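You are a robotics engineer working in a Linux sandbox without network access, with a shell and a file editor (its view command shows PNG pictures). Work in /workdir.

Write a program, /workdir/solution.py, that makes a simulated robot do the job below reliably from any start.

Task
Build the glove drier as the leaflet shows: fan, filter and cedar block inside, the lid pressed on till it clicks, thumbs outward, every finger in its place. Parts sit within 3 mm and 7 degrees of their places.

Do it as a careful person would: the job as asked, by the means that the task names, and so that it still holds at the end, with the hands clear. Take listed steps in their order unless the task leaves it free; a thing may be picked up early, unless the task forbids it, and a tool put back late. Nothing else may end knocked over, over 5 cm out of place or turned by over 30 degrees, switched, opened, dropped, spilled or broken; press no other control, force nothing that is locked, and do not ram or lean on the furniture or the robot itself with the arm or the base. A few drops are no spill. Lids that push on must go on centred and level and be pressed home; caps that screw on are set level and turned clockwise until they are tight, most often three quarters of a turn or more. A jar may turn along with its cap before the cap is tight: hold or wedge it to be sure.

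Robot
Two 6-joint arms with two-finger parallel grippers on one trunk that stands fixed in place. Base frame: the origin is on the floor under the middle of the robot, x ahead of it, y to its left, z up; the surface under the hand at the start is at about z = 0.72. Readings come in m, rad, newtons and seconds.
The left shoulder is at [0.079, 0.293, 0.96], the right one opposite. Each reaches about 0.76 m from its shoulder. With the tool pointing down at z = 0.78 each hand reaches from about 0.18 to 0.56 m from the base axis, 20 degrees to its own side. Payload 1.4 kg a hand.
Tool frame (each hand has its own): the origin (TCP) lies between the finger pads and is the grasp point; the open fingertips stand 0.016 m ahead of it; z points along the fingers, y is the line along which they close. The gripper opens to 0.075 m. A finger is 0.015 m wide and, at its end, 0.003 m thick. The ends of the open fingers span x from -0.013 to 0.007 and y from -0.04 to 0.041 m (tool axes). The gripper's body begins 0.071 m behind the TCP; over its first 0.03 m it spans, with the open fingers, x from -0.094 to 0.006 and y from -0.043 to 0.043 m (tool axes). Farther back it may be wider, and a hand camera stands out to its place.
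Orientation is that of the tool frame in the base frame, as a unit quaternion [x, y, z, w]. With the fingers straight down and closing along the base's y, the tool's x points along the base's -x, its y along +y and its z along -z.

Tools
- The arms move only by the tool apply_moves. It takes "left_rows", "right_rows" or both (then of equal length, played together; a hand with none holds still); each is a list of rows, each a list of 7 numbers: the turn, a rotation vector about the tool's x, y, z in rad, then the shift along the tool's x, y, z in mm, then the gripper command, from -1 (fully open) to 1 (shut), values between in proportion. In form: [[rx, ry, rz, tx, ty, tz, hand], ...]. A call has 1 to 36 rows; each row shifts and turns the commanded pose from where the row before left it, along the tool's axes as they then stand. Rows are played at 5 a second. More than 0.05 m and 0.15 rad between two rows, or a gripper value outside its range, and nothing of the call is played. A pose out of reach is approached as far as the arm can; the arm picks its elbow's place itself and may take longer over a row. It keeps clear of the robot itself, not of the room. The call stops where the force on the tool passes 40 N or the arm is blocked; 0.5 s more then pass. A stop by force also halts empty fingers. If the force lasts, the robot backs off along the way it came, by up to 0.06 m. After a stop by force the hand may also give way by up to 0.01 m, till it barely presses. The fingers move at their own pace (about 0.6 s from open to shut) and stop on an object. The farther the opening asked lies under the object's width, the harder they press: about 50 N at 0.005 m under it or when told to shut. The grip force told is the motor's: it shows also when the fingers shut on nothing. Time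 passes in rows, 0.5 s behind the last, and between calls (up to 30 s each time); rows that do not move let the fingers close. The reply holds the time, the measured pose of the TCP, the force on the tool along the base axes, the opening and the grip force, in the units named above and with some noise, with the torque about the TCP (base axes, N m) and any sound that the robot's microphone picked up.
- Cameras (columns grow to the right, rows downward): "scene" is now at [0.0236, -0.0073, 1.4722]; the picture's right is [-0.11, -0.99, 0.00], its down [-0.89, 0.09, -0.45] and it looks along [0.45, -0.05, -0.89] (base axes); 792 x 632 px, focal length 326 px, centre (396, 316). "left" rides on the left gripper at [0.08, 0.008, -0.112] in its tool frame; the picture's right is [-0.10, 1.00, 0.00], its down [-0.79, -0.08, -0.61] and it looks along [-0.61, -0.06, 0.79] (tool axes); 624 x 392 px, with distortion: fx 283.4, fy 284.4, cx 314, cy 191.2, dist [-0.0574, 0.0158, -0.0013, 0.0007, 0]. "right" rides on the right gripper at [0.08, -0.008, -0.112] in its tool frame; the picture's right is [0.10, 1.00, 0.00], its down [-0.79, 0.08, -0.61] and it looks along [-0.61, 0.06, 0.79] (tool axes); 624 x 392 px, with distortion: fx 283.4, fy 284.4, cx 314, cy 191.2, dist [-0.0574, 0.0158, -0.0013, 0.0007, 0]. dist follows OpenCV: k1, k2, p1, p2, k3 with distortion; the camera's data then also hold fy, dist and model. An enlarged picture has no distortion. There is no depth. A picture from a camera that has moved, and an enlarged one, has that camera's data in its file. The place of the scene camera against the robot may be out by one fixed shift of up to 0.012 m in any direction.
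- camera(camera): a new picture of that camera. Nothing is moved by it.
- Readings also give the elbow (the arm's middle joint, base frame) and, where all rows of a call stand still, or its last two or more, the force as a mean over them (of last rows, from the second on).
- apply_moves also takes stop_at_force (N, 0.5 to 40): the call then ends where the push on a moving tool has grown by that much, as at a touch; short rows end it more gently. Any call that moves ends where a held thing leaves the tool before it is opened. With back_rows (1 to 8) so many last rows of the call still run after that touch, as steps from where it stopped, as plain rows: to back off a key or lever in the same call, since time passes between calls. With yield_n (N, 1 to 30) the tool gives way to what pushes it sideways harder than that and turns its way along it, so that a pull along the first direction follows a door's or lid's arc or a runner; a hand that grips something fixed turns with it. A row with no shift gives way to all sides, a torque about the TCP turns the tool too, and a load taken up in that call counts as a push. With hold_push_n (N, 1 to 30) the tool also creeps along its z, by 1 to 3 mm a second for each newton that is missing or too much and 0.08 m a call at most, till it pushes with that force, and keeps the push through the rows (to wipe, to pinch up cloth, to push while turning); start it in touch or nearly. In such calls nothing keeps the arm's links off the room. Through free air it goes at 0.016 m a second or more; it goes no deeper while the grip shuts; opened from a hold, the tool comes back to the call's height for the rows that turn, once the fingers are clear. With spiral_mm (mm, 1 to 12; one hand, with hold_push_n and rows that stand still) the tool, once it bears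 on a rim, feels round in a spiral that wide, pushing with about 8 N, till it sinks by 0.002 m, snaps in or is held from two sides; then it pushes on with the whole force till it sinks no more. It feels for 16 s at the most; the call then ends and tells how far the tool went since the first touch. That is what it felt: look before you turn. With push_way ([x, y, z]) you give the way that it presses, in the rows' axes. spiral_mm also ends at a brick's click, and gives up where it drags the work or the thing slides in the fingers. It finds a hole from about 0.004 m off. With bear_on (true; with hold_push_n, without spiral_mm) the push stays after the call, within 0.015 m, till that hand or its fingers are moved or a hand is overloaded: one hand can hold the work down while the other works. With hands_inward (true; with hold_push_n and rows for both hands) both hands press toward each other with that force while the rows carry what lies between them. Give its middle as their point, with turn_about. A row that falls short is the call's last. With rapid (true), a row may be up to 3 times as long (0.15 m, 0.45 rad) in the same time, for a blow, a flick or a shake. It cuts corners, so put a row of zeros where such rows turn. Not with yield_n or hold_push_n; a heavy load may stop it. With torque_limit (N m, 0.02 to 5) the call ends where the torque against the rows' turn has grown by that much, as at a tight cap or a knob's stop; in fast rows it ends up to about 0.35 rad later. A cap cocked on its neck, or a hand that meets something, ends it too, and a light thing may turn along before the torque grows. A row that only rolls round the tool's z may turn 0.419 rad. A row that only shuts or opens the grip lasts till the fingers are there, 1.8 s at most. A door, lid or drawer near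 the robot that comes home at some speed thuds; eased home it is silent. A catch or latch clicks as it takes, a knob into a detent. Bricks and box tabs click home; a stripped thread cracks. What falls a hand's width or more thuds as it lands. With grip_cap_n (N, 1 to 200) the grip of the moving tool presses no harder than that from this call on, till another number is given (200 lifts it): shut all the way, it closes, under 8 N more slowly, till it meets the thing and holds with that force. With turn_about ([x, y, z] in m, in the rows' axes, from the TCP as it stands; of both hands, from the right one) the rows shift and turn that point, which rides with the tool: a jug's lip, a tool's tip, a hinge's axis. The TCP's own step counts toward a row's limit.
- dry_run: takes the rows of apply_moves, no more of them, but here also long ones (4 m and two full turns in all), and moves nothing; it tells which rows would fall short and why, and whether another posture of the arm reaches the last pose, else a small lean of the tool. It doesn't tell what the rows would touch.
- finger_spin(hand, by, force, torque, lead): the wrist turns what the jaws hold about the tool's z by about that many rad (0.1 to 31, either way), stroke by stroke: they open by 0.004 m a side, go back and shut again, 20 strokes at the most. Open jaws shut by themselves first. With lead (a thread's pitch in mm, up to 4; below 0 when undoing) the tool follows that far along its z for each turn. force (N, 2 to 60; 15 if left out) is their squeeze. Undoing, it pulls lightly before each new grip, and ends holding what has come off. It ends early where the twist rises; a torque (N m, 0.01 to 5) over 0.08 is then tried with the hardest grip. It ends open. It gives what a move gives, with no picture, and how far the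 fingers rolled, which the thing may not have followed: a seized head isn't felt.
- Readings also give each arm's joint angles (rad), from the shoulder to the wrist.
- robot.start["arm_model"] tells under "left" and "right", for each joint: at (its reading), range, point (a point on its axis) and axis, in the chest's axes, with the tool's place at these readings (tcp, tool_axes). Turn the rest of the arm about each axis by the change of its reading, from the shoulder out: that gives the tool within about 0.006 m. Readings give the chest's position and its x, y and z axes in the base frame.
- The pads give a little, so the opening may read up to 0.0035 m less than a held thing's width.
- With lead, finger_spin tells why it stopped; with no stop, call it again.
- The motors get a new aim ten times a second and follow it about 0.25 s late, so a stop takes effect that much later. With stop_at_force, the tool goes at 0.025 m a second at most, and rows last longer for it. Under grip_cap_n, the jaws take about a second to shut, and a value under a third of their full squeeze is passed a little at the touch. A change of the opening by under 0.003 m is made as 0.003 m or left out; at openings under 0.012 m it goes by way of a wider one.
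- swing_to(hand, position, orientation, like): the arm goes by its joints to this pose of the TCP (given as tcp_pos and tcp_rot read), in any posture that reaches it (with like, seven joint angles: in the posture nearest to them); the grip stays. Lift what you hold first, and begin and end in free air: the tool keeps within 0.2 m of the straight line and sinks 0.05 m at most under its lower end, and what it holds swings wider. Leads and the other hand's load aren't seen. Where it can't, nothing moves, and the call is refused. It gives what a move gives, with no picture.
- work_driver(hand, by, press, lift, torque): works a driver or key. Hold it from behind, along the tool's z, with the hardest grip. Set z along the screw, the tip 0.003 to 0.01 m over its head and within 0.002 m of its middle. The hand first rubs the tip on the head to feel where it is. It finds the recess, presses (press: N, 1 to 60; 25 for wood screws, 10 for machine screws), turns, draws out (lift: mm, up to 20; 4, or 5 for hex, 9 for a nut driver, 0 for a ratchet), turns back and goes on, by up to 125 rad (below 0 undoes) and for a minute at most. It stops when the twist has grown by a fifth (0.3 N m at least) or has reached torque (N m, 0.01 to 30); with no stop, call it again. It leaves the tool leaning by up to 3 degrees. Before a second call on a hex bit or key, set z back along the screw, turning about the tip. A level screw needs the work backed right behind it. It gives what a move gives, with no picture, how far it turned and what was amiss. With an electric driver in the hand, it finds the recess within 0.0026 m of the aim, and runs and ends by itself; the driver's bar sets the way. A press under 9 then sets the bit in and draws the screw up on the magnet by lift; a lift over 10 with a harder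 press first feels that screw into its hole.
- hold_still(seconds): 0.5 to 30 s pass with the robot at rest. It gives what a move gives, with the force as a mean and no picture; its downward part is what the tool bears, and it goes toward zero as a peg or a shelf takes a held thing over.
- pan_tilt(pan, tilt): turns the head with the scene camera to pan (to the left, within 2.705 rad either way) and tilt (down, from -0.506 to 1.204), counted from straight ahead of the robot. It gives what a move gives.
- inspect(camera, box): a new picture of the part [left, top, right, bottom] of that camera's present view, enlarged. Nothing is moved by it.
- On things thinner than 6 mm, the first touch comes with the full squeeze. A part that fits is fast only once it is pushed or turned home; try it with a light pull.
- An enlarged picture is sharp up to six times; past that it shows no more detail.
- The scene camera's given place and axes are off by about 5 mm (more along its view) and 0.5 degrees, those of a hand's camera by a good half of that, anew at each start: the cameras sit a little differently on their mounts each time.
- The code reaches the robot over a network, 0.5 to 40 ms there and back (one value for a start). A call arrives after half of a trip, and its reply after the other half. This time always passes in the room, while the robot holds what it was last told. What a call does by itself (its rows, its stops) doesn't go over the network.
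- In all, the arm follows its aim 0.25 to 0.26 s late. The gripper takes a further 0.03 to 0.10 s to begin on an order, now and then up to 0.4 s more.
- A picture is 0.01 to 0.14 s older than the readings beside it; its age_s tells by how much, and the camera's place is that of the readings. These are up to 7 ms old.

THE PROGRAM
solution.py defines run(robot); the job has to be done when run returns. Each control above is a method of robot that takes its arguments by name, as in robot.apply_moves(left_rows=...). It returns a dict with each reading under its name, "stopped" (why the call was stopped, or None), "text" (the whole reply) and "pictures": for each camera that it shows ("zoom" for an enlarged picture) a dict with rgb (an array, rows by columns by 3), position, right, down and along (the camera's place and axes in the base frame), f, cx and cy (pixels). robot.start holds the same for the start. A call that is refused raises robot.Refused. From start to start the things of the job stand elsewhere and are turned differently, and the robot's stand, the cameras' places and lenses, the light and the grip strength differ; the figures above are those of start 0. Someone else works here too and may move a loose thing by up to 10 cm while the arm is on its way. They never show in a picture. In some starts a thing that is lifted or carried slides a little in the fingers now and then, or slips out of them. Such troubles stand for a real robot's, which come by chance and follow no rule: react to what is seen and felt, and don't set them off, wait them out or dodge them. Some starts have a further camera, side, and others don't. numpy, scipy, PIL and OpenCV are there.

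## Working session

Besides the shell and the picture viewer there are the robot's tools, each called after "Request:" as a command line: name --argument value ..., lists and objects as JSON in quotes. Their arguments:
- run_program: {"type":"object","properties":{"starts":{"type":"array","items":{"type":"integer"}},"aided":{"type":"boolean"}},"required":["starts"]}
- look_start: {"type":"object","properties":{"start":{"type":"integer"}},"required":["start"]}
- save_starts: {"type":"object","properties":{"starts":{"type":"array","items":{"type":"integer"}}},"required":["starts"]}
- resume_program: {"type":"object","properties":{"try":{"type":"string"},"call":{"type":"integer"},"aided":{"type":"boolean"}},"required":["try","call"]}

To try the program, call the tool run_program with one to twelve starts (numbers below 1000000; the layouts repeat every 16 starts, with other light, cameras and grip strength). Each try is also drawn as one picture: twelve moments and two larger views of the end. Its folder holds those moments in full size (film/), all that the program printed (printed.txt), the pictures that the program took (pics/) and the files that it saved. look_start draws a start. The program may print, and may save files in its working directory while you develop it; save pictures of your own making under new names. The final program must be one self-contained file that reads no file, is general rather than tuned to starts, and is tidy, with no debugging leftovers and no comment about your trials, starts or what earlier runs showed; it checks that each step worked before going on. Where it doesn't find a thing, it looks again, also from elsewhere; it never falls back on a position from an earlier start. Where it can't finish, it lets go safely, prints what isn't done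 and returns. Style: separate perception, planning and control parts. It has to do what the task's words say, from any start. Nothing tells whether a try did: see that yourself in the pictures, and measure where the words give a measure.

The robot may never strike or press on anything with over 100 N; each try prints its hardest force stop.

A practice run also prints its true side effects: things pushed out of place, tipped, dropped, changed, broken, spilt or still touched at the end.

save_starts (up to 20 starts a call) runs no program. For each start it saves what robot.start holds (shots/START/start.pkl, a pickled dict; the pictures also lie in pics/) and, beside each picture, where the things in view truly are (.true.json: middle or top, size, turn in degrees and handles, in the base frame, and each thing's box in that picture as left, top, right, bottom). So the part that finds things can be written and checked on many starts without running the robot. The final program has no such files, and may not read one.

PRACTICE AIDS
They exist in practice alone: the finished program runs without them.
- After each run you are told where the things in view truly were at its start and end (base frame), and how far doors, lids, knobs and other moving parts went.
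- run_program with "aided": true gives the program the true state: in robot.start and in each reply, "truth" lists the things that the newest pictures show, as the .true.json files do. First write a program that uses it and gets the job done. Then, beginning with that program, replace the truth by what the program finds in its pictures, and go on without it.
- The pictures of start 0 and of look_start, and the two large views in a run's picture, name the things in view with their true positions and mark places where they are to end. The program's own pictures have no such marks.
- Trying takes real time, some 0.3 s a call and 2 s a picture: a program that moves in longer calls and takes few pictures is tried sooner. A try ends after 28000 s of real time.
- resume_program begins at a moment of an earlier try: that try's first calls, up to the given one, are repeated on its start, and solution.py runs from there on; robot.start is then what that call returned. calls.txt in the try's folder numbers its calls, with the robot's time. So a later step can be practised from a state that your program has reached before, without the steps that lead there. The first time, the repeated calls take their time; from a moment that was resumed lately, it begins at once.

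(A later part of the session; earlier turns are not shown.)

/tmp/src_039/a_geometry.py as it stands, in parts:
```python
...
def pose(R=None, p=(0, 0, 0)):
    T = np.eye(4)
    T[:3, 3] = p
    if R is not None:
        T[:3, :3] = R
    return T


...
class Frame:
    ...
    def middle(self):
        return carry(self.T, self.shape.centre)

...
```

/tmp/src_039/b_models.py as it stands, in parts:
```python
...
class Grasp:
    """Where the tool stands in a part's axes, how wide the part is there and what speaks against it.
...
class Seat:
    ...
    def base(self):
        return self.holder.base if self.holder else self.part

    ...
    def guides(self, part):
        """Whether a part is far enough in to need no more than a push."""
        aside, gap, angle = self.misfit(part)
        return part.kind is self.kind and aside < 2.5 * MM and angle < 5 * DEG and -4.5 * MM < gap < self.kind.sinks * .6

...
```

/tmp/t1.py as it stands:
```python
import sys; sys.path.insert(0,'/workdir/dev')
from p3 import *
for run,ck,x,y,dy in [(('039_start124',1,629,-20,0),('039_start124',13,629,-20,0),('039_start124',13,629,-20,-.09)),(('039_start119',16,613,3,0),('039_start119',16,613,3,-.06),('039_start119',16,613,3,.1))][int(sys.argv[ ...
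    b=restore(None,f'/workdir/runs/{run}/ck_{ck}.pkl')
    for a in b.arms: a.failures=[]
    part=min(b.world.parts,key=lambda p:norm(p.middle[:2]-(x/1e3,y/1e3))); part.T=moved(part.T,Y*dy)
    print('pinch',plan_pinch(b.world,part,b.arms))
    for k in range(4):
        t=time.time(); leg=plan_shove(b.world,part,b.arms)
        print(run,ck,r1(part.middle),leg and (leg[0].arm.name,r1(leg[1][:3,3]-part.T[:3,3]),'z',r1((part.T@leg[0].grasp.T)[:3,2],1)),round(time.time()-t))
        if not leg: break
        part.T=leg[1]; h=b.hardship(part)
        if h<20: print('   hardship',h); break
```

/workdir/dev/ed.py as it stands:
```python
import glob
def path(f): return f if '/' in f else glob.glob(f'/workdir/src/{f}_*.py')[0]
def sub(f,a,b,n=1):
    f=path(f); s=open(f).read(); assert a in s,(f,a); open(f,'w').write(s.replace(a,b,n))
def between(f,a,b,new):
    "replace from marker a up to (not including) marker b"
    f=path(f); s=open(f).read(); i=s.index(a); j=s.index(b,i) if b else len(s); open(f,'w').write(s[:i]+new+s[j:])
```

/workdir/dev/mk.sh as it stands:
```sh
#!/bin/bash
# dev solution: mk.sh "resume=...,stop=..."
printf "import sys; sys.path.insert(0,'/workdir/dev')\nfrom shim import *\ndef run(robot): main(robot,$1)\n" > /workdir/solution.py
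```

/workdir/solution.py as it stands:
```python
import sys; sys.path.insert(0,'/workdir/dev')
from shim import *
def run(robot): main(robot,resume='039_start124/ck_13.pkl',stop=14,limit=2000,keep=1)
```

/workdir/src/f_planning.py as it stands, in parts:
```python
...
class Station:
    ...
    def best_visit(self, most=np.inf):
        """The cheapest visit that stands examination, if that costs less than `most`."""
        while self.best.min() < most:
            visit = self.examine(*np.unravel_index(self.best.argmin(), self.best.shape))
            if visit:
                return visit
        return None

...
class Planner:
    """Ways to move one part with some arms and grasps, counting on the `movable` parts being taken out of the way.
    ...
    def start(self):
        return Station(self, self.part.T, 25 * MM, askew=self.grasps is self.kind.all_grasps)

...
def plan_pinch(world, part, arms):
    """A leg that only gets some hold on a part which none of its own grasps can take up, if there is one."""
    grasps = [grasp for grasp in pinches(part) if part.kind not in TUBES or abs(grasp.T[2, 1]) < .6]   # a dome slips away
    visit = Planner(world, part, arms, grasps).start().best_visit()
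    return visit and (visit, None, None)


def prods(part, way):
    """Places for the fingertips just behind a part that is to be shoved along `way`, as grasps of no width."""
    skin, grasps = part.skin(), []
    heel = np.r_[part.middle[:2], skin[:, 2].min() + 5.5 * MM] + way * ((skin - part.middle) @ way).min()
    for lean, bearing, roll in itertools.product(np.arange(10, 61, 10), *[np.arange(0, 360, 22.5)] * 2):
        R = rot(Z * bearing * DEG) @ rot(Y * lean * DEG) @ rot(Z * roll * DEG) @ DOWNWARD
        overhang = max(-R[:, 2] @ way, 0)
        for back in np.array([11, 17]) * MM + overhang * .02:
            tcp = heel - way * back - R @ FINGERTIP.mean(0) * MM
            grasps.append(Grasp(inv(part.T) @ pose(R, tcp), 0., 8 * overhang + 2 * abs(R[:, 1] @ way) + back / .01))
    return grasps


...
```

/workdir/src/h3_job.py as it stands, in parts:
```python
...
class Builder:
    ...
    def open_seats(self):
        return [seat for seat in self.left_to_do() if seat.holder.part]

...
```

```bash
cd /workdir; cat src/h3_job.py; cat src/h2_handling.py
```

```text
# ======================================================================================
# The job: the leaflet, step by step
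# ======================================================================================

class Builder:
    MOST_SETBACKS, MOST_GOES = 12, 30

    def __init__(self, robot):
        self.foundation, self.steps = leaflet_steps()
        self.place = Workplace(robot, [seat.kind for seat in [self.foundation] + self.steps])
        self.world, self.arms = self.place.world, self.place.arms
        self.errands, self.rescues, self.setbacks = 9, [plan_shove, plan_pinch], []
        self.mishaps = (Trouble, robot.Refused, ValueError, LookupError, cv2.error)   # an odd picture may upset a computation

    def left_to_do(self):
        return [seat for seat in self.steps if seat.part is None]

    def open_seats(self):
        return [seat for seat in self.left_to_do() if seat.holder.part]

    def loose_parts(self):
        return [part for part in self.world.parts if not part.hangs_from(self.foundation.part)]

    def attempt(self, task, action, *arguments):
        """Tells whether an action went well. If not, the hands are freed; too many setbacks at one task end the job."""
        if self.setbacks.count(task) >= self.MOST_SETBACKS:
            raise Trouble(f"too many setbacks ({task})")
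        try:
            action(*arguments)
        except self.mishaps as trouble:
            note(f"{task}: {trouble}")
            self.setbacks.append(task)
            self.free_hands()
            return False
        return True

    def build(self):
        while self.foundation.part is None:
            if self.attempt("getting ready", self.place.get_ready):
                self.foundation.part = self.world.all_of(BASE)[0]
        self.carry_on()

    def carry_on(self):
        """Take stock and work on the leaflet's next open step, till none is left."""
        goes = []
        while True:
            if not self.attempt("taking stock", self.take_stock):
                continue
            if not self.left_to_do():
                return
            seat = self.left_to_do()[0]
            goes.append(seat)
            if goes.count(seat) > self.MOST_GOES:
                raise Trouble(f"the {seat.name} couldn't be fitted")
            self.attempt(seat.name, self.work_on, seat)

    def take_stock(self):
        """Check that everything, fitted or loose, is still where it was, and find again what isn't."""
        holders = [seat for seat in dict.fromkeys(step.holder for step in self.steps) if seat.part]
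        gone = self.place.survey(holders, self.open_seats())
        for part in gone:
            note(f"the {part.name} isn't where it was")
        for seat in self.steps:
            if seat.part in gone:
                seat.part = None
        self.place.find_missing(self.open_seats())
        while self.refill():
            self.place.find_missing(self.open_seats())
        self.place.stand_by()

    def refill(self):
        """Count a part as fitted that is found to sit right in a seat into which it was pressed; tells whether there is one."""
        for seat, part in itertools.product(self.open_seats(), self.loose_parts()):
            if (seat.clicked if seat.kind is LID else seat.presses) and seat.holds(part) and not part.doubtful:
                seat.fill(part)
                return True
        return False

    def choose(self, seat):
        """The loose part that is best moved next on the way to filling a seat, and the leg that moves it."""
        errand = self.errands > 0 and self.fetch_early()
        self.errands -= bool(errand)
        errand = errand or self.clear_drier(seat.kind)
        if errand:
            return errand
        parts = [part for part in self.loose_parts() if part.kind is seat.kind]
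        if not parts:
            self.place.search_anew()
            raise Trouble("it can't be found")
        parts.sort(key=lambda part: -part.middle[1] - seat.guides(part))
        cost, chosen, leg = np.inf, None, None
        for grasps, part in itertools.product((seat.kind.grasps, seat.kind.all_grasps), parts):
            if cost > (REGRASP_TOLL + 3 if grasps is seat.kind.grasps else 3 * REGRASP_TOLL):
                its_cost, its_leg = Planner(self.world, part, self.arms, grasps).transfer(seat)
                if its_cost < cost:
                    cost, chosen, leg = its_cost, part, its_leg
        choice = (chosen, leg) if leg else self.make_room(parts[:1]) or self.rescue(parts)
        if not choice:
            raise Trouble(f"no hand can get at the {parts[0].name}")
        return choice

    def aside(self, part, shun):
        """A leg that takes a part to a handier place on the mat, away from the parts to `shun`."""
        seat = min((seat for seat in self.steps if seat.kind is part.kind), key=lambda seat: seat.part is not None)
        return Planner(self.world, part, self.arms, part.kind.all_grasps).transfer(seat, shun)[1]

    def hardship(self, part, ghosts=()):
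        """The cost of the easiest way to take a part up."""
        start = Planner(self.world, part, self.arms, part.kind.all_grasps, ghosts=ghosts).start()
        return start.best.min() if start.best_visit() else np.inf

    def fetch_early(self):
        """A leg toward getting out now what lies behind the drier, or will be hard to get at once that has grown."""
        ghosts = [Frame(seat.T, None, seat.kind.shape) for seat in self.left_to_do()]
        base, inside = self.foundation.part, [seat.kind for seat in self.steps[:4]]
        for part in self.loose_parts():
            if part.middle[0] > base.middle[0] and part.kind not in inside and not any(seat.guides(part) for seat in self.open_seats()):
                behind = part.middle[0] > base.middle[0] + base.shape.high[0] and abs(part.middle - base.middle)[1] < .17
                now, later = self.hardship(part), self.hardship(part, ghosts)
                leg = (behind or later > max(now + 2, 4.5)) and self.aside(part, [base])
                errand = (part, leg) if leg else behind and later > 8 and (self.make_room([part]) or self.rescue([part]))
                if errand:
                    return errand
        return None

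    def clear_drier(self, due):
        """The topmost part that lies loose in or on the drier though another kind is due, and a leg that takes it away."""
        base = self.foundation.part
        for part in sorted(self.loose_parts(), key=lambda part: -part.middle[2]):
            if part.kind is not due and (np.abs(carry(inv(base.T), part.middle)[:2]) < base.shape.high[:2]).all():
                leg = self.aside(part, [base])
                if leg:
                    return part, leg
        return None

    def make_room(self, blocked):
        """A part that stands in the way of the last of the `blocked` ones, and a leg that takes it aside, if any."""
        part = blocked[-1]
        movable = [other for other in self.loose_parts() if other not in blocked and not other.kind.large
                   and norm(other.middle - part.middle) < .19 + other.shape.reach]
        visit = Planner(self.world, part, self.arms, part.kind.all_grasps, movable).start().best_visit()
        if not visit or not visit.blockers or len(blocked) > 3:
            return None
        for other in visit.blockers:
            leg = self.aside(other, blocked)
            if leg:
                return other, leg
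        return self.make_room(blocked + visit.blockers[:1])

    def rescue(self, parts):
        """One of the parts that none of their own grasps will move, and a leg that moves it anyhow. The means take turns."""
        for plan, part in itertools.product(self.rescues, parts):
            leg = plan(self.world, part, self.arms)
            if leg:
                self.rescues.sort(key=lambda means: means is plan)
                return part, leg
        return None

    def work_on(self, seat):
        """Take a part to a seat, or to a place from which it can be taken there."""
        part, (visit, stop, next_visit) = self.choose(seat)
        arm = visit.arm
        attempted = part.T @ visit.symmetry @ visit.grasp.T @ visit.skew
        try:
            if not visit.grasp.width:
                return shove(self.place, part, visit, stop, next_visit)
            take_hold(self.place, part, visit)
            if visit.grasp.rough:
                lift(self.place, arm)
                abandon(self.place, arm)
                return arm.back_away()
            if seat.guides(part) and (seat.presses < len(part.kind.forces) or part.kind is LID):
                visit.symmetry = seat.symmetry_of(part)
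                return fitting(self.place, visit, seat).finish()
            lift(self.place, arm)
            see_load(self.place, arm)
            placing = self.approach(next_visit, seat if stop is None else None, stop)
            attempted = placing.tool_at(0)
            placing.finish()
        except Trouble:
            arm.failures.append(attempted)
            raise

    def approach(self, visit, seat, stop):
        """Bring the held part over its seat or its stop; where it slides in the fingers, plan anew."""
        arm, part = visit.arm, visit.arm.held
        for _ in range(4):
            if strayed(part, visit.grasp):
                stop, visit = Planner(self.world, part, [arm], [arm.grasp()]).release(seat)
            placing = fitting(self.place, visit, seat) if stop is None else Placing(self.place, visit, stop)
            placing.approach()
            if not strayed(part, visit.grasp):
                return placing
        raise Trouble(f"the {part.name} keeps sliding in the fingers")

    def free_hands(self):
        """After trouble: set down what is still held, in a rougher way each time that fails, and back away."""
        for arm in self.arms:
            for set_down in (self.set_down, abandon, abandon, Workplace.forget_load):
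                try:
                    if arm.held:
                        arm.set_grip(0, arm.held.kind.squeeze)
                        (set_down if arm.width > 3 * MM else Workplace.forget_load)(self.place, arm)
                    arm.back_away()
                    break
                except self.mishaps as trouble:
                    note(f"freeing the {arm.name} hand: {trouble}")

    def set_down(self, place, arm):
        """Leave the held part in a seat that it is well into, or else stand it on the mat."""
        part = arm.held
        seats = [seat for seat in self.open_seats() if seat.kind is part.kind]
        if any(seat.misfit(part)[0] < 6 * MM and seat.misfit(part)[1] < .6 * part.kind.sinks for seat in seats):
            return let_go(Visit(arm, None, arm.grasp(), OPEN, 0))
        lift(place, arm)
        see_load(place, arm)
        stop, visit = Planner(self.world, part, [arm], [arm.grasp()]).release()
        self.approach(visit, None, stop).finish()


def run(robot):
    builder = Builder(robot)
    try:
        builder.build()
    except builder.mishaps as trouble:
        note(f"giving up: {trouble}")
        builder.free_hands()
    left = builder.left_to_do()
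    note("not done: " + ", ".join(seat.name for seat in left) if left else "the glove drier is built")
# ======================================================================================
# The job: taking parts up and putting them in their places
# ======================================================================================

def strayed(part, grasp):
    """Whether a held part sits in the fingers so differently from a grasp that plans for it no longer hold."""
    off = twist(grasp.T, inv(part.local))
    return norm(off[:3]) > 3.5 * MM or norm(off[3:]) > 6 * DEG


def check_hold(arm):
    if arm.width < 3 * MM:
        raise Trouble(f"the {arm.held.name} has left the fingers")


def reach_for(place, part, visit):
    """Bring the open fingers to a part, after making sure from close by where it is; gives the tool's wanted pose."""
    arm, grasp, world = visit.arm, visit.grasp, place.world
    part.T = part.T @ visit.symmetry
    planned, arm.opening = part.T, visit.opening

    def tool_at(distance):
        return backed_off(part.T @ grasp.T @ visit.skew, visit.way, distance)

    def see(**leeway):
        before = part.T
        share, count = look(world, arm, corners_of(part), [world.loose_prior(part, **leeway)], place.head)[part]
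        if share < (.25 if part.kind in TUBES else .4) or count < 12:
            part.T, part.doubtful = before, True
            raise Trouble(f"the {part.name} isn't seen where it was")
        if norm(twist(planned, part.T) / np.repeat([8 * MM, 12 * DEG], 3)) > 1:
            raise Trouble(f"the {part.name} stands otherwise than was thought")

    place.travel(arm, arm.posture_for(tool_at(visit.STAND_OFF)))
    see()
    arm.glide(tool_at(28 * MM))
    arm.settle(tool_at(28 * MM), np.zeros(3), 2 * MM, 2 * DEG, height=5 * MM, tries=3)
    see(place=1 * MM, angle=1.5 * DEG)
    arm.glide(tool_at(1 * MM), 6 * MM)
    arm.settle(tool_at(0), np.zeros(3), 1.2 * MM, 1.2 * DEG)
    miss = twist(tool_at(0), arm.tool.T)
    if norm(miss[:3]) > 6 * MM:
        raise Trouble(f"the hand stays {norm(miss[:3]) / MM:.0f} mm short of the {part.name}")
    return tool_at(0)


def take_hold(place, part, visit):
    arm, grasp, wanted = visit.arm, visit.grasp, reach_for(place, part, visit)
    arm.set_grip(0, part.kind.squeeze)
    if not (4 * MM < arm.width if grasp.rough else -4.5 * MM < arm.width - grasp.width < 2.5 * MM):
        width, part.doubtful = arm.width, True
        arm.set_grip(visit.opening)
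        raise Trouble(f"the fingers shut to {width / MM:.0f} mm on the {part.name}")
    off = twist(wanted, arm.tool.T) * [1, 0, 1, 0, 1, 0]
    part.origin, part.doubtful = part.T if place.world.lies_flat(part) else part.origin, False
    part.parent, part.local, arm.held, arm.heard = arm.tool, inv(twisted(grasp.T, off)), part, ""


def shove(place, part, visit, T, last_visit):
    """Push a part along to about the pose T; it has to be looked for afterwards."""
    arm = visit.arm
    reach_for(place, part, visit)
    part.T, part.doubtful = T, True
    arm.glide(T @ visit.grasp.T, 2.5 * MM, False)
    arm.glide(backed_off(arm.tool.T, last_visit.way, last_visit.STAND_OFF), 6 * MM)


def lift(place, arm):
    """Raise the held part till it is clear of what stands round it."""
    tools = np.array([moved(arm.tool.T, height * MM * Z) for height in (25, 45, 65)])
    q = arm.model.readings(tools)
    gaps = place.obstacles(arm).arm_gaps(arm, np.nan_to_num(q), arm.width, 5 * MM, arm.load())
    arm.glide(tools[np.where(joint_room(q) > 0, gaps, -1).argmax()], 6 * MM)
    check_hold(arm)


def see_load(place, arm, loose=1.):
    """See how the held part sits in the fingers."""
    check_hold(arm)
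    look(place.world, arm, corners_of(arm.held), [in_hand_prior(arm, loose)], place.head)


def abandon(place, arm):
    """Let go of the held part just above a free spot of the mat, without tilting it if that can be."""
    points, spots = np.r_[arm.load(), hand_at(arm.width + 15 * MM)], free_spots(place.world, arm.held)
    middle, hover = carry(arm.held.local, arm.held.shape.centre), 20 * MM
    others = Obstacles([part for part in place.world.parts if part is not arm.held])
    for attitude in (arm.tool.T[:3, :3], DOWNWARD) if spots else ():
        turned = [rot(Z * yaw) @ attitude for yaw in np.arange(0, 360, 20) * DEG]
        height = 3 * MM - (points @ attitude[2]).min()
        tools = np.array([pose(R, spot - R @ middle * [1, 1, 0] + height * Z) for spot in spots for R in turned])
        q = arm.model.readings(np.array([tools, backed_off(tools, 1, hover)]))
        gaps = np.minimum(*[obstacles.arm_gaps(arm, postures, OPEN, 15 * MM, arm.load())
                            for obstacles, postures in zip((others, place.obstacles(arm)), np.nan_to_num(q))])
        costs = posture_costs(arm, q, .5) + (1 - gaps / (15 * MM)) * 5
        if costs.min() < 4:
            place.travel(arm, q[1, costs.argmin()])
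            arm.glide(tools[costs.argmin()], 3 * MM, False)
            return place.forget_load(arm)
    raise Trouble("there is no room on the mat")


def let_go(visit):
    arm = visit.arm
    arm.held.hang_from(None)
    arm.held = None
    arm.set_grip(min(visit.opening, visit.grasp.width + 10 * MM))
    arm.glide(backed_off(arm.tool.T, visit.way, visit.STAND_OFF), 6 * MM)


class Placing:
    """Setting a held part down at the pose T on the mat."""

    def __init__(self, place, visit, T):
        self.place, self.visit, self.arm, self.part, self._T = place, visit, visit.arm, visit.arm.held, T
        self.kind, self.hover = self.part.kind, 20 * MM

    @property
    def T(self):
        return self._T

    def tool_at(self, gap, yaw=0.):
        """The tool's pose when the part is that far above its place, and turned by that much."""
        T = pose(rot(Z * yaw) @ self.T[:3, :3], self.T[:3, 3] + gap * Z)
        return T @ self.visit.symmetry @ inv(self.part.local)

    def see(self, loose):
        see_load(self.place, self.arm, loose)

    def approach(self):
        self.place.travel(self.arm, self.arm.posture_for(self.tool_at(self.hover)))
        self.see(1.)

    def finish(self):
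        arm, part = self.arm, self.part
        arm.glide(self.tool_at(5 * MM), 4 * MM)
        arm.settle(self.tool_at(3 * MM), part.local[:3, 3], 3 * MM, .8 * DEG)
        arm.glide(self.tool_at(-1.5 * MM), 2 * MM, False)
        let_go(self.visit)
        self.place.world.put_down(part, part.middle + Z)
        look(self.place.world, arm, corners_of(part), [self.place.world.loose_prior(part)], self.place.head)


class Fitting(Placing):
    """Putting a held part into its seat and pressing it home."""

    def __init__(self, place, visit, seat):
        super().__init__(place, visit, None)
        self.seat, self.hover, self.misses = seat, self.kind.sinks + 15 * MM, 0

    @property
    def T(self):
        return self.seat.T

    @property
    def gap(self):
        return self.seat.misfit(self.part)[1]

    def see(self, loose):
        """Look at the part and at what it goes onto; the latter has to be where it is thought to be."""
        check_hold(self.arm)
        priors = [in_hand_prior(self.arm, loose)] + drier_priors(self.seat.holder)
        focus = np.vstack([corners_of(self.part), carry(self.T, box(.02, .02, (-.005, .02)))])
        found = look(self.place.world, self.arm, focus, priors, self.place.head)
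        shares, counts = np.array([found[part] for part in found if part.hangs_from(self.seat.base)]).T
        if shares @ counts < .4 * counts.sum():
            raise Trouble("the drier isn't seen where it was")

    def line_up(self, yaw=0.):
        """Stand just above the seat's mouth, so that lowering leads into it."""
        arm, mouth, point = self.arm, self.kind.sinks, self.part.local[:3, 3]
        arm.glide(self.tool_at(mouth + 7 * MM, yaw), 3 * MM)
        arm.settle(self.tool_at(mouth, yaw), point, 1 * MM, .8 * DEG, 6 * MM, 3 * MM, 5)
        self.see(.4)
        arm.settle(self.tool_at(mouth, yaw), point, .8 * MM, .8 * DEG, 6 * MM, 3 * MM, 8)

    def enter(self):
        """Lower the part through the seat's mouth, feeling for that if it bears on the rim; tells whether it is in.

        Feeling about on the very top of a peg may tip the palm, so a finger that stands there is first aimed anew.
        """
        arm, mouth = self.arm, self.kind.sinks
        self.line_up()
        arm.lower(self.gap - mouth + 3 * MM)
        arm.lower(4 * MM)
        may_feel = self.kind.push or self.misses or self.gap < mouth - .4 * MM
        if may_feel and self.gap > mouth - 3.5 * MM and self.seat.misfit(self.part)[0] < 3 * MM:
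            arm.push(-Z, np.clip(self.kind.push, 2, 10), 3, spiral_mm=4 if self.kind.push else 3)
        self.see(.6)
        aside, gap, angle = self.seat.misfit(self.part)
        return aside < 3.5 * MM and gap < mouth - 2.5 * MM and angle < 7 * DEG

    def press(self):
        """Push the part home, the harder the more often that has been tried; one that slides on freely is just centred."""
        force, tool = self.kind.forces[min(self.seat.presses, len(self.kind.forces) - 1)], self.tool_at(min(self.gap, 1 * MM))
        self.seat.presses += 1
        self.arm.glide(tool, 3 * MM, False)
        if force:
            self.push(force)
        else:
            self.arm.settle(tool, self.part.local[:3, 3], .8 * MM, 1.5 * DEG, height=3 * MM, tries=4)

    def push(self, force):
        if force > 10:
            self.arm.bear(-Z * force, self.T[:3, 3])
        self.arm.push(-Z, force, 10)

    def finish(self):
        while not (self.seat.guides(self.part) or self.enter()):
            self.misses += 1
            self.arm.glide(moved(self.arm.tool.T, (self.hover - self.gap) * Z), 4 * MM)
            self.see(2.)
            if strayed(self.part, self.visit.grasp):
                raise Trouble(f"the {self.seat.name} has shifted in the fingers")
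            if self.misses == 4:
                raise Trouble(f"the {self.seat.name} doesn't enter its seat")
        self.press()
        self.part.T = self.T @ shift(0, 0, max(self.gap, 0)) @ self.visit.symmetry
        let_go(self.visit)
        self.check()
        self.seat.fill(self.part)

    def check(self):
        """With the hand clear, make sure that the part sits in its seat; if it isn't seen there, find out how it stands.

        It may have stayed as it was let go, or have dropped the rest of the way.
        """
        part, seat, best = self.part, self.seat, 0
        part.T = left = part.T @ inv(self.visit.symmetry)
        part.hang_from(seat.holder.part)
        for start, leeway, swing, least in ((left, .3, .4, .55), (seat.T, .3, .4, .55), (left, 3, 2, .4)):
            before, part.T = part.local, start
            priors = [Prior(part, np.array([leeway, leeway, 2]) * MM, swing * DEG, pivot=np.zeros(3))]
            share, _ = look(self.place.world, self.arm, corners_of(part), priors + drier_priors(seat.holder), self.place.head)[part]
            if share < best - .03:
                part.local = before
            best = max(share, best)
            if best > least and seat.holds(part):
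                return
        part.hang_from(None)
        part.doubtful = best < .5
        raise Trouble(f"the {seat.name} doesn't sit right")


class Closing(Fitting):
    """The lid has to be heard to click. While it hovers, its shadow makes the base's edges misleading."""

    def see(self, loose):
        check_hold(self.arm)
        priors = [in_hand_prior(self.arm, loose)]
        look(self.place.world, self.arm, corners_of(self.part), priors, self.place.head, self.seat.base)

    def push(self, force):
        for _ in range(3):
            super().push(force)
            if self.clicked():
                break

    def clicked(self):
        self.seat.clicked |= "snap" in self.arm.heard or "click" in self.arm.heard
        return self.seat.clicked

    def check(self):
        super().check()
        if not self.clicked() and (self.gap > .7 * MM or self.seat.presses < 3):
            self.part.hang_from(None)
            raise Trouble("the lid hasn't clicked")


class Slotting(Fitting):
    """The filter has next to no play, neither between the base's walls nor between the ribs further down."""

    RIBS = 27.3 * MM

    def enter(self):
        """Go in between the walls askew, turn straight so that they centre the filter, and rock it into the slots."""
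        arm, point, mouth = self.arm, self.part.local[:3, 3], self.kind.sinks
        askew = max((26 * DEG, -26 * DEG), key=lambda yaw: joint_room(arm.model.readings(self.tool_at(self.hover, yaw))))
        self.line_up(askew)
        arm.lower(self.gap - mouth + 3 * MM)
        for yaw in (askew, askew * .4):
            arm.glide(self.tool_at(self.RIBS + 5.5 * MM, yaw), 3 * MM)
            arm.settle(self.tool_at(self.RIBS + 5.5 * MM, yaw), point, 1 * MM, .8 * DEG, height=1 * MM)
        arm.glide(self.tool_at(self.RIBS + 5.5 * MM), 3 * MM, False)
        self.see(.6)
        if self.gap > mouth - MM:   # an end rests on a wall
            return False
        arm.settle(self.tool_at(self.RIBS), point, 1 * MM, .6 * DEG, 3.5 * MM, 1.5 * MM, 4)
        arm.lower(self.gap - self.RIBS + 1 * MM)
        for swing in np.array([2, -3, 3, -4, 4, -3]) * DEG:
            arm.rock(Z, point, swing, yaw_of(self.tool_at(0) @ inv(arm.tool.T)))
            arm.lower(1.5 * MM, 1)
            self.see(1.)
            _, gap, angle = self.seat.misfit(self.part)
            if gap + angle * self.part.shape.high[0] < self.RIBS - 2.3 * MM and angle < 4 * DEG:
                return True
        return False


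def fitting(place, visit, seat):
    return {LID: Closing, FILTER: Slotting}.get(seat.kind, Fitting)(place, visit, seat)
```

```bash
cd /workdir; python3 - <<'P'
import sys; sys.path.insert(0,'dev')
from ed import *
sub('f',"""            grasps.append(Grasp(inv(part.T) @ pose(R, tcp), 0., 8 * overhang + 2 * abs(R[:, 1] @ way) + back / .01))
""","""            cost = 8 * overhang + 2 * abs(R[:, 1] @ way) + back / .01
            grasps.append(Grasp(inv(part.T) @ pose(R, tcp), 0., cost, rough=True))
""")
sub('f',"""    visit = Planner(world, part, arms, grasps).start().best_visit()
    return visit and (visit, None, None)
""","""    visit = grasps and Planner(world, part, arms, grasps).start().best_visit()
    return (visit, None, None) if visit else None
""")
sub('h3',"""            if part.middle[0] > base.middle[0] and part.kind not in inside and not any(seat.guides(part) for seat in self.open_seats()):
""","""            begun = any(seat.guides(part) for seat in self.open_seats())
            if part.middle[0] > base.middle[0] and part.kind not in inside and not begun:
""")
P
awk 'length>132{print FILENAME": "FNR": "length}' src/*.py; dev/mk.sh "limit=3600,keep=1"; (timeout 500 python3 /tmp/t1.py 0 > /tmp/o0 2>&1 &  timeout 500 python3 /tmp/t1.py 1 > /tmp/o1 2>&1; wait); cat /tmp/o0 /tmp/o1
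```

```text
src/h1_workplace.py: 145: 135
pinch (<dv.Visit object at 0x7f77a0bf17f0>, None, None)
039_start124 1 [629.1 -20.4 729.9] ('right', '[-37.5 65.0 0.0]', 'z', '[0.5 0.5 -0.8]') 3
   hardship 6.526131247207686
pinch None
039_start124 13 [629.1 -20.4 729.9] None 15
pinch None
039_start124 13 [629.1 -110.4 729.9] ('right', '[-45.0 0.0 0.0]', 'z', '[0.5 0.2 -0.9]') 3
039_start124 13 [584.1 -110.4 729.9] ('right', '[0.0 -75.0 0.0]', 'z', '[0.3 -0.1 -0.9]') 2
039_start124 13 [584.1 -185.4 729.9] ('right', '[0.0 -75.0 0.0]', 'z', '[0.3 -0.0 -0.9]') 2
   hardship 1.6172888066585656
pinch None
039_start119 16 [613.1 2.9 736.0] ('right', '[0.0 45.0 0.0]', 'z', '[0.4 0.4 -0.9]') 3
039_start119 16 [613.1 47.9 736.0] None 7
pinch None
039_start119 16 [613.1 -57.1 736.0] ('right', '[-15.5 -58.0 0.0]', 'z', '[0.3 -0.0 -0.9]') 2
   hardship 2.3735177900893207
pinch None
039_start119 16 [613.1 102.9 736.0] ('left', '[0.0 75.0 0.0]', 'z', '[0.2 -0.5 -0.9]') 4
   hardship 3.014131218352418
```

```bash
cd /workdir; cat src/a_geometry.py src/c_kinematics.py
```

```text
import itertools

import cv2
import numpy as np
from scipy.optimize import least_squares
from scipy.spatial import ConvexHull, HalfspaceIntersection
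from scipy.spatial.transform import Rotation

MM = 1e-3
DEG = np.pi / 180
X, Y, Z = np.eye(3)


class Trouble(Exception):
    """A step did not work out; the message says what was seen or felt."""


def note(*what):
    """Progress report."""
    print(*what)


# ======================================================================================
# Geometry: rigid poses and convex solids
# ======================================================================================

def norm(v):
    return np.sqrt((np.asarray(v, float) ** 2).sum(-1))


def unit(v):
    return np.asarray(v, float) / np.maximum(norm(v), 1e-12)[..., None]


def rot(vector):
    return cv2.Rodrigues(np.asarray(vector, float))[0]


def rotvec(R):
    return Rotation.from_matrix(R).as_rotvec()


def pose(R=None, p=(0, 0, 0)):
    T = np.eye(4)
    T[:3, 3] = p
    if R is not None:
        T[:3, :3] = R
    return T


def shift(x, y, z):
    return pose(None, (x, y, z))


def turn(axis, angle):
    return pose(rot(np.asarray(axis) * angle))


def inv(T):
    return pose(T[:3, :3].T, -T[:3, :3].T @ T[:3, 3])


def rigid(T):
    """T with the rounding errors taken out of its rotation."""
    R = T[:3, :3]
    return pose(1.5 * R - .5 * R @ R.T @ R, T[:3, 3])


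def carry(T, points):
    return np.asarray(points) @ T[:3, :3].T + T[:3, 3]


def moved(T, by):
    """T shifted along the axes of its parent frame."""
    return pose(T[:3, :3], T[:3, 3] + by)


def twisted(T, x):
    """T shifted by x[:3] and turned by x[3:], both in its own axes."""
    return T @ pose(rot(x[3:]), x[:3])


def twist(A, B):
    """The inverse of twisted: what takes A to B."""
    D = inv(A) @ B
    return np.r_[D[:3, 3], rotvec(D[:3, :3])]


def blend(A, B, t):
    return twisted(A, twist(A, B) * t)


def angle_between(a, b):
    return np.arccos(np.clip(unit(a) @ unit(b), -1, 1))


def aligning(a, b):
    """The least rotation that takes direction a to direction b."""
    axis = np.cross(a, b)
    if norm(axis) < 1e-9:
        axis = np.cross(a, X if abs(unit(a)[0]) < .9 else Y)
    return rot(unit(axis) * angle_between(a, b))


def yaw_of(T):
    return np.arctan2(T[1, 0] - T[0, 1], T[0, 0] + T[1, 1])


def hull_faces(points):
    """Planes (normal, offset) of the convex hull, and its edges as (start, end, face, face)."""
    hull = ConvexHull(points)
    planes, face_of = [], []
    for equation in hull.equations:
        same = np.flatnonzero(np.abs(np.reshape(planes, (-1, 4)) - equation).max(1) < 1e-6)
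        face_of.append(same[0] if len(same) else len(planes))
        if not len(same):
            planes.append(equation)
    edges = [(*points[np.delete(hull.simplices[i], k)], face_of[i], face_of[j])
             for i, around in enumerate(hull.neighbors) for k, j in enumerate(around)
             if i < j and face_of[i] != face_of[j]]
    return np.array(planes), edges


class Solid:
    """The convex hull of points given in mm, with edges rounded by `radius` mm.

    `traced` solids lend their edges to pose fitting; `paint` is a flat mark with no bulk.
    """

    def __init__(self, points, colour, radius=0., traced=True, paint=False):
        points = np.array(points, float) * MM
        self.colour, self.radius, self.traced, self.paint = np.array(colour, float), radius * MM, traced, paint
        self.planes, self.edges = hull_faces(points)
        self.corners = points[ConvexHull(points).vertices]
        self.normals = self.planes[:, :3]
        if radius:
            core = HalfspaceIntersection(self.planes + [0, 0, 0, self.radius], self.corners.mean(0))
            planes, self.edges = hull_faces(np.unique(core.intersections.round(10), axis=0))
            self.normals = planes[:, :3]


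def box(x, y, z):
    """Corners of a box; a single number stands for a range from minus to plus that."""
    return np.array(list(itertools.product(*[(-r, r) if np.isscalar(r) else r for r in (x, y, z)])), float)


def lathe(profile, at=(0, 0), sides=24):
    """Points of a body turned about a vertical axis, from (radius, height) pairs."""
    angles = (np.arange(sides) + .5) * 2 * np.pi / sides
    grow = 2 / (1 + np.cos(np.pi / sides))
    return np.array([(at[0] + r * grow * np.cos(a), at[1] + r * grow * np.sin(a), z)
                     for r, z in profile for a in angles])


def slab(outline, x):
    """Points of an outline in (y, z), drawn out along x."""
    return np.array([(side, y, z) for side in ((-x, x) if np.isscalar(x) else x) for y, z in outline], float)


class Shape:
    """A union of convex solids, with points along its edges and over its skin."""

    def __init__(self, solids, step=1.5 * MM):
        self.solids = solids
        self.bulk = [s for s in solids if not s.paint]
        self.planes = np.vstack([s.planes for s in solids])
        self.starts = np.cumsum([0] + [len(s.planes) for s in solids[:-1]])
        self.owner = np.repeat(np.arange(len(solids)), [len(s.planes) for s in solids])
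        self.colours = np.array([s.colour for s in solids])
        self.corners = np.vstack([s.corners for s in solids])
        self.low, self.high = self.corners.min(0), self.corners.max(0)
        self.centre = (self.low + self.high) / 2
        self.reach = norm(self.corners - self.centre).max()
        self._sample_edges(step)
        self._skins = {}

    def _sample_edges(self, step):
        rows = [np.zeros((0, 14))]
        for index, solid in enumerate(self.solids):
            for a, b, f, g in solid.edges if solid.traced else ():
                length = norm(b - a)
                count = int(np.clip(round(length / step), 1, 120))
                if length > .2 * MM:
                    along = a + (b - a) * (np.arange(count)[:, None] + .5) / count
                    rest = np.r_[(b - a) / length, solid.normals[f], solid.normals[g], solid.radius, index]
                    rows.append(np.c_[along, np.tile(rest, (count, 1))])
        rows = np.vstack(rows)
        points, normals, radius, index = rows[:, :3], rows[:, 6:12].reshape(-1, 2, 3), rows[:, 12], rows[:, 13].astype(int)
        bare = np.zeros((len(rows), 2), bool)
        for k in (0, 1):
            inward = -unit(normals[:, 1 - k] - normals[:, k] * (normals[:, 0] * normals[:, 1]).sum(1)[:, None])
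            depth = self.depths(points + normals[:, k] * (radius[:, None] + .05 * MM) + inward * .2 * MM)
            depth[np.arange(len(rows)), index] = 1
            depth[:, [s.paint for s in self.solids]] = 1
            bare[:, k] = depth.min(1) > 0
        keep = bare.any(1)
        self.edge_points, self.edge_ways, self.edge_normals = points[keep], rows[keep, 3:6], normals[keep]
        self.edge_radius, self.edge_solid, self.edge_bare = radius[keep], index[keep], bare[keep]

    def depths(self, points):
        """For each point and solid, a lower bound of the distance (negative inside)."""
        return np.maximum.reduceat(points @ self.planes[:, :3].T + self.planes[:, 3], self.starts, axis=1)

    def distance(self, points):
        return self.depths(points).min(1)

    def cast(self, origin, ways, skip):
        """Where rays first meet a solid other than `skip`: distance, solid and face normal."""
        height = (self.planes[:, :3] @ origin + self.planes[:, 3]).astype(np.float32)
        slope = (ways @ self.planes[:, :3].T).astype(np.float32)
        with np.errstate(divide="ignore", invalid="ignore"):
            t = -height / slope
        entry = np.where(slope < 0, t, np.float32(-9))
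        enter = np.maximum.reduceat(entry, self.starts, axis=1)
        leave = np.minimum.reduceat(np.where(slope < 0, np.float32(9), t), self.starts, axis=1)
        enter[~((enter < leave) & (enter > 0)) | (skip[:, None] == np.arange(len(self.solids)))] = np.inf
        solid = enter.argmin(1)
        face = np.where(self.owner == solid[:, None], entry, -np.inf).argmax(1)
        return enter.min(1), solid, self.planes[face, :3]

    def skin(self, spacing):
        """Points about `spacing` apart that cover the surface, corners included."""
        if spacing not in self._skins:
            points = []
            for solid in self.bulk:
                for a, b, c in solid.corners[ConvexHull(solid.corners).simplices]:
                    n = int(np.ceil(max(norm(b - a), norm(c - a), norm(c - b)) / spacing * 1.5))
                    i, j = np.triu_indices(n + 1)
                    points.append(a + np.outer(i / n, b - a) + np.outer(1 - j / n, c - a))
            points = np.vstack(points)
            points = points[self.distance(points) > -.3 * MM]
            points = points[np.argsort(-norm(points - self.centre))]
            self._skins[spacing] = points[np.unique(np.floor(points / spacing), axis=0, return_index=True)[1]]
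        return self._skins[spacing]


class Frame:
    """A pose that hangs from a parent frame; with a shape, it is a body of the scene."""

    def __init__(self, local=None, parent=None, shape=None, name=""):
        self.local = np.eye(4) if local is None else local
        self.parent, self.shape, self.name = parent, shape, name

    @property
    def T(self):
        return self.local if self.parent is None else self.parent.T @ self.local

    @T.setter
    def T(self, T):
        self.local = rigid(T if self.parent is None else inv(self.parent.T) @ T)

    @property
    def middle(self):
        return carry(self.T, self.shape.centre)

    def hang_from(self, parent):
        T = self.T
        self.parent = parent
        self.T = T

    def hangs_from(self, other):
        return self is other or (self.parent is not None and self.parent.hangs_from(other))

    def copy(self):
        """A free-standing snapshot of this frame."""
        return Frame(self.T, None, self.shape, self.name)
# ======================================================================================
# The arms' kinematics
# ======================================================================================

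SIDES = {"left": 1, "right": -1}
JOINT_RANGE = np.array([[-2.58, 2.58], [-1.53, 2.05], [.035, 3.05], [-1.535, 1.535], [.035, 3.1], [-2.059, 2.059]])
UPPER_ARM, FOREARM, WRIST, HAND = .264, (.245, .06), .074, np.array([.044, 0, .1663])
DOWNWARD = np.diag([-1., 1, -1])
JOINT_AXES = np.array([Z, Y, Y, Y, -X, Z])
LINKS = [shift(.06, 0, .96), pose(None, (.02, 0, 0)), pose(rot(-Y * np.pi / 2), (0, 0, UPPER_ARM)),
         pose(rot(-Y * np.pi / 2), (FOREARM[0], 0, FOREARM[1])), pose(rot(X * np.pi / 2), (0, 0, -WRIST)),
         pose(DOWNWARD)]
LINK_MASSES = [(1, (0, 0, .13), 1.2), (2, (.12, 0, .05), .9), (3, (0, 0, -.04), .45), (4, (0, 0, -.02), .4),
               (5, (.005, 0, .07), .6)]


def turns(axis, angles):
    """Poses that turn about one axis by each of the angles."""
    K = np.zeros((4, 4))
    K[:3, :3] = np.cross(np.eye(3), axis)
    angles = np.asarray(angles)[..., None, None]
    return np.eye(4) + np.sin(angles) * K + (1 - np.cos(angles)) * (K @ K)


def link_frames(q, side):
    """The frames of the six links and of the tool, for joint angles of shape (..., 6)."""
    T, frames = shift(0, .3 * side, 0), []
    for joint, (link, axis) in enumerate(zip(LINKS, JOINT_AXES)):
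        T = T @ link @ turns(axis, q[..., joint])
        frames.append(T)
    return frames + [T @ pose(None, HAND)]


def tool_pose(q, side):
    return link_frames(q, side)[-1]


def joint_angles(T, side):
    """The joint angles that put the tool at poses of shape (..., 4, 4); NaN where out of reach."""
    wrist = T[..., :3, 3] - T[..., :3, :3] @ HAND - (.06, .3 * side, .96)
    q1 = np.arctan2(wrist[..., 1], wrist[..., 0])
    R = turns(Z, -q1) @ T
    q5 = np.arccos(np.clip(R[..., 1, 2], -1, 1))
    pitch = np.arctan2(-R[..., 0, 2], -R[..., 2, 2])
    out = np.hypot(wrist[..., 0], wrist[..., 1]) - .02 + WRIST * np.sin(pitch)
    up = wrist[..., 2] + WRIST * np.cos(pitch)
    a, b, d = UPPER_ARM, np.hypot(*FOREARM), np.hypot(out, up)
    with np.errstate(invalid="ignore"):
        q2 = np.arctan2(out, up) - np.arccos((a * a + d * d - b * b) / (2 * a * d))
        q3 = np.pi - np.arccos((a * a + b * b - d * d) / (2 * a * b)) + np.arctan2(FOREARM[1], FOREARM[0])
    roll = DOWNWARD @ (turns(X, q5 - np.pi / 2) @ turns(Y, -pitch) @ R)[..., :3, :3]
    return np.stack([q1, q2, q3, pitch - q2 - q3 + np.pi, q5, np.arctan2(roll[..., 1, 0], roll[..., 0, 0])], -1)


def joint_room(q):
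    """How far, in rad, a posture is from the joints' ends, a stretched elbow and a locked wrist."""
    low, high = JOINT_RANGE[:, 0] + [0, 0, .36, 0, .2, 0], JOINT_RANGE[:, 1] - [0, 0, .1, 0, .2, 0]
    return np.nan_to_num(np.minimum(q - low, high - q).min(-1), nan=-1)


def jacobian(q, side):
    """Shift and turn of the tool, in the base's axes, for each joint."""
    frames = link_frames(q, side)
    axes = np.array([T[:3, :3] @ axis for T, axis in zip(frames, JOINT_AXES)])
    return np.vstack([np.cross(axes, [frames[-1][:3, 3] - T[:3, 3] for T in frames[:6]]).T, axes.T])


def gravity_torques(q, side):
    """Rough torques of the arm's weight about its joints."""
    frames, torques = link_frames(q, side), np.zeros(q.shape)
    for link, centre, mass in LINK_MASSES:
        weight_at = (frames[link] @ np.r_[centre, 1])[..., :3]
        for joint, T in enumerate(frames[:link + 1]):
            moment = np.cross(weight_at - T[..., :3, 3], -9.81 * mass * Z)
            torques[..., joint] += (moment * (T[..., :3, :3] @ JOINT_AXES[joint])).sum(-1)
    return torques


class Calibration:
    """Where an arm's tool truly is for given joint readings: a Kalman filter fed by the hand's camera.

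    The state is in six groups of six: the arm's mount, each joint's offset, sag and backlash, the
    tool's mount, and what is left over near the present posture.
    """

    MOUNT, OFFSET, SAG, BACKLASH, TOOL, REST = (slice(6 * k, 6 * k + 6) for k in range(6))
    SPREAD = np.r_[[12 * MM] * 3, [.012] * 3, [.035] * 6, 0, .002, .002, .012, .012, .012, [.0008] * 6,
                   [1.5 * MM] * 3, [.006] * 3, [.7 * MM] * 3, [.003] * 3]
    PIVOT = shift(.4, 0, .75)

    def __init__(self, side, q):
        self.side, self.q, self.slack = side, q, np.zeros(6)
        self.x, self.P = np.zeros(36), np.diag(self.SPREAD ** 2)
        self.x[self.BACKLASH] = -.0012

    def _mount(self):
        return twisted(self.PIVOT, self.x[self.MOUNT]) @ inv(self.PIVOT)

    def _tool(self):
        return twisted(np.eye(4), self.x[self.TOOL] + self.x[self.REST])

    def _bend(self, q):
        return self.x[self.OFFSET] + self.x[self.SAG] * gravity_torques(q, self.side) + self.x[self.BACKLASH] * self.slack

    def frames(self, q):
        """The true frames of the links and the tool, for readings of shape (..., 6)."""
        mount = self._mount()
        frames = [mount @ T for T in link_frames(q + self._bend(q), self.side)]
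        return frames[:6] + [frames[6] @ self._tool()]

    def pose(self, q):
        return self.frames(q)[-1]

    def readings(self, T):
        """The joint readings at which the tool truly stands at the poses T; NaN where out of reach."""
        true = joint_angles(inv(self._mount()) @ T @ inv(self._tool()), self.side)
        return true - self._bend(true - self.x[self.OFFSET])

    def advance(self, q):
        """The joints have moved on to q."""
        step, self.q = q - self.q, q
        self.slack = np.clip(self.slack + step / .002, -1, 1)
        kept = np.ones(36)
        kept[self.REST] = np.exp(-norm(step) / .5)
        self.x *= kept
        self.P = self.P * np.outer(kept, kept) + np.diag((1 - kept ** 2 + 2e-5 * norm(step)) * self.SPREAD ** 2)

    def _slope(self):
        T = self.pose(self.q)
        to_tool = np.kron(np.eye(2), T[:3, :3].T)
        mount = np.eye(6)
        mount[:3, 3:] = np.cross(np.eye(3), T[:3, 3] - self.PIVOT[:3, 3]).T
        J = to_tool @ jacobian(self.q + self._bend(self.q), self.side)
        return np.hstack([to_tool @ mount, J, J * gravity_torques(self.q, self.side), J * self.slack, np.eye(6), np.eye(6)])

    def covariance(self):
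        """Of the tool's pose, in its own axes."""
        H = self._slope()
        return H @ self.P @ H.T

    def learn(self, T, covariance):
        """Take in the tool's pose as fitted to pictures, starting from this filter's own belief."""
        H, before = self._slope(), self.covariance()
        gain = self.P @ H.T @ np.linalg.inv(before)
        for _ in range(2):
            self.x += gain @ twist(self.pose(self.q), T)
        self.P -= gain @ (before - covariance) @ gain.T
        self.P[self.REST, self.REST] += np.diag(self.SPREAD[self.REST] ** 2) * .1
```

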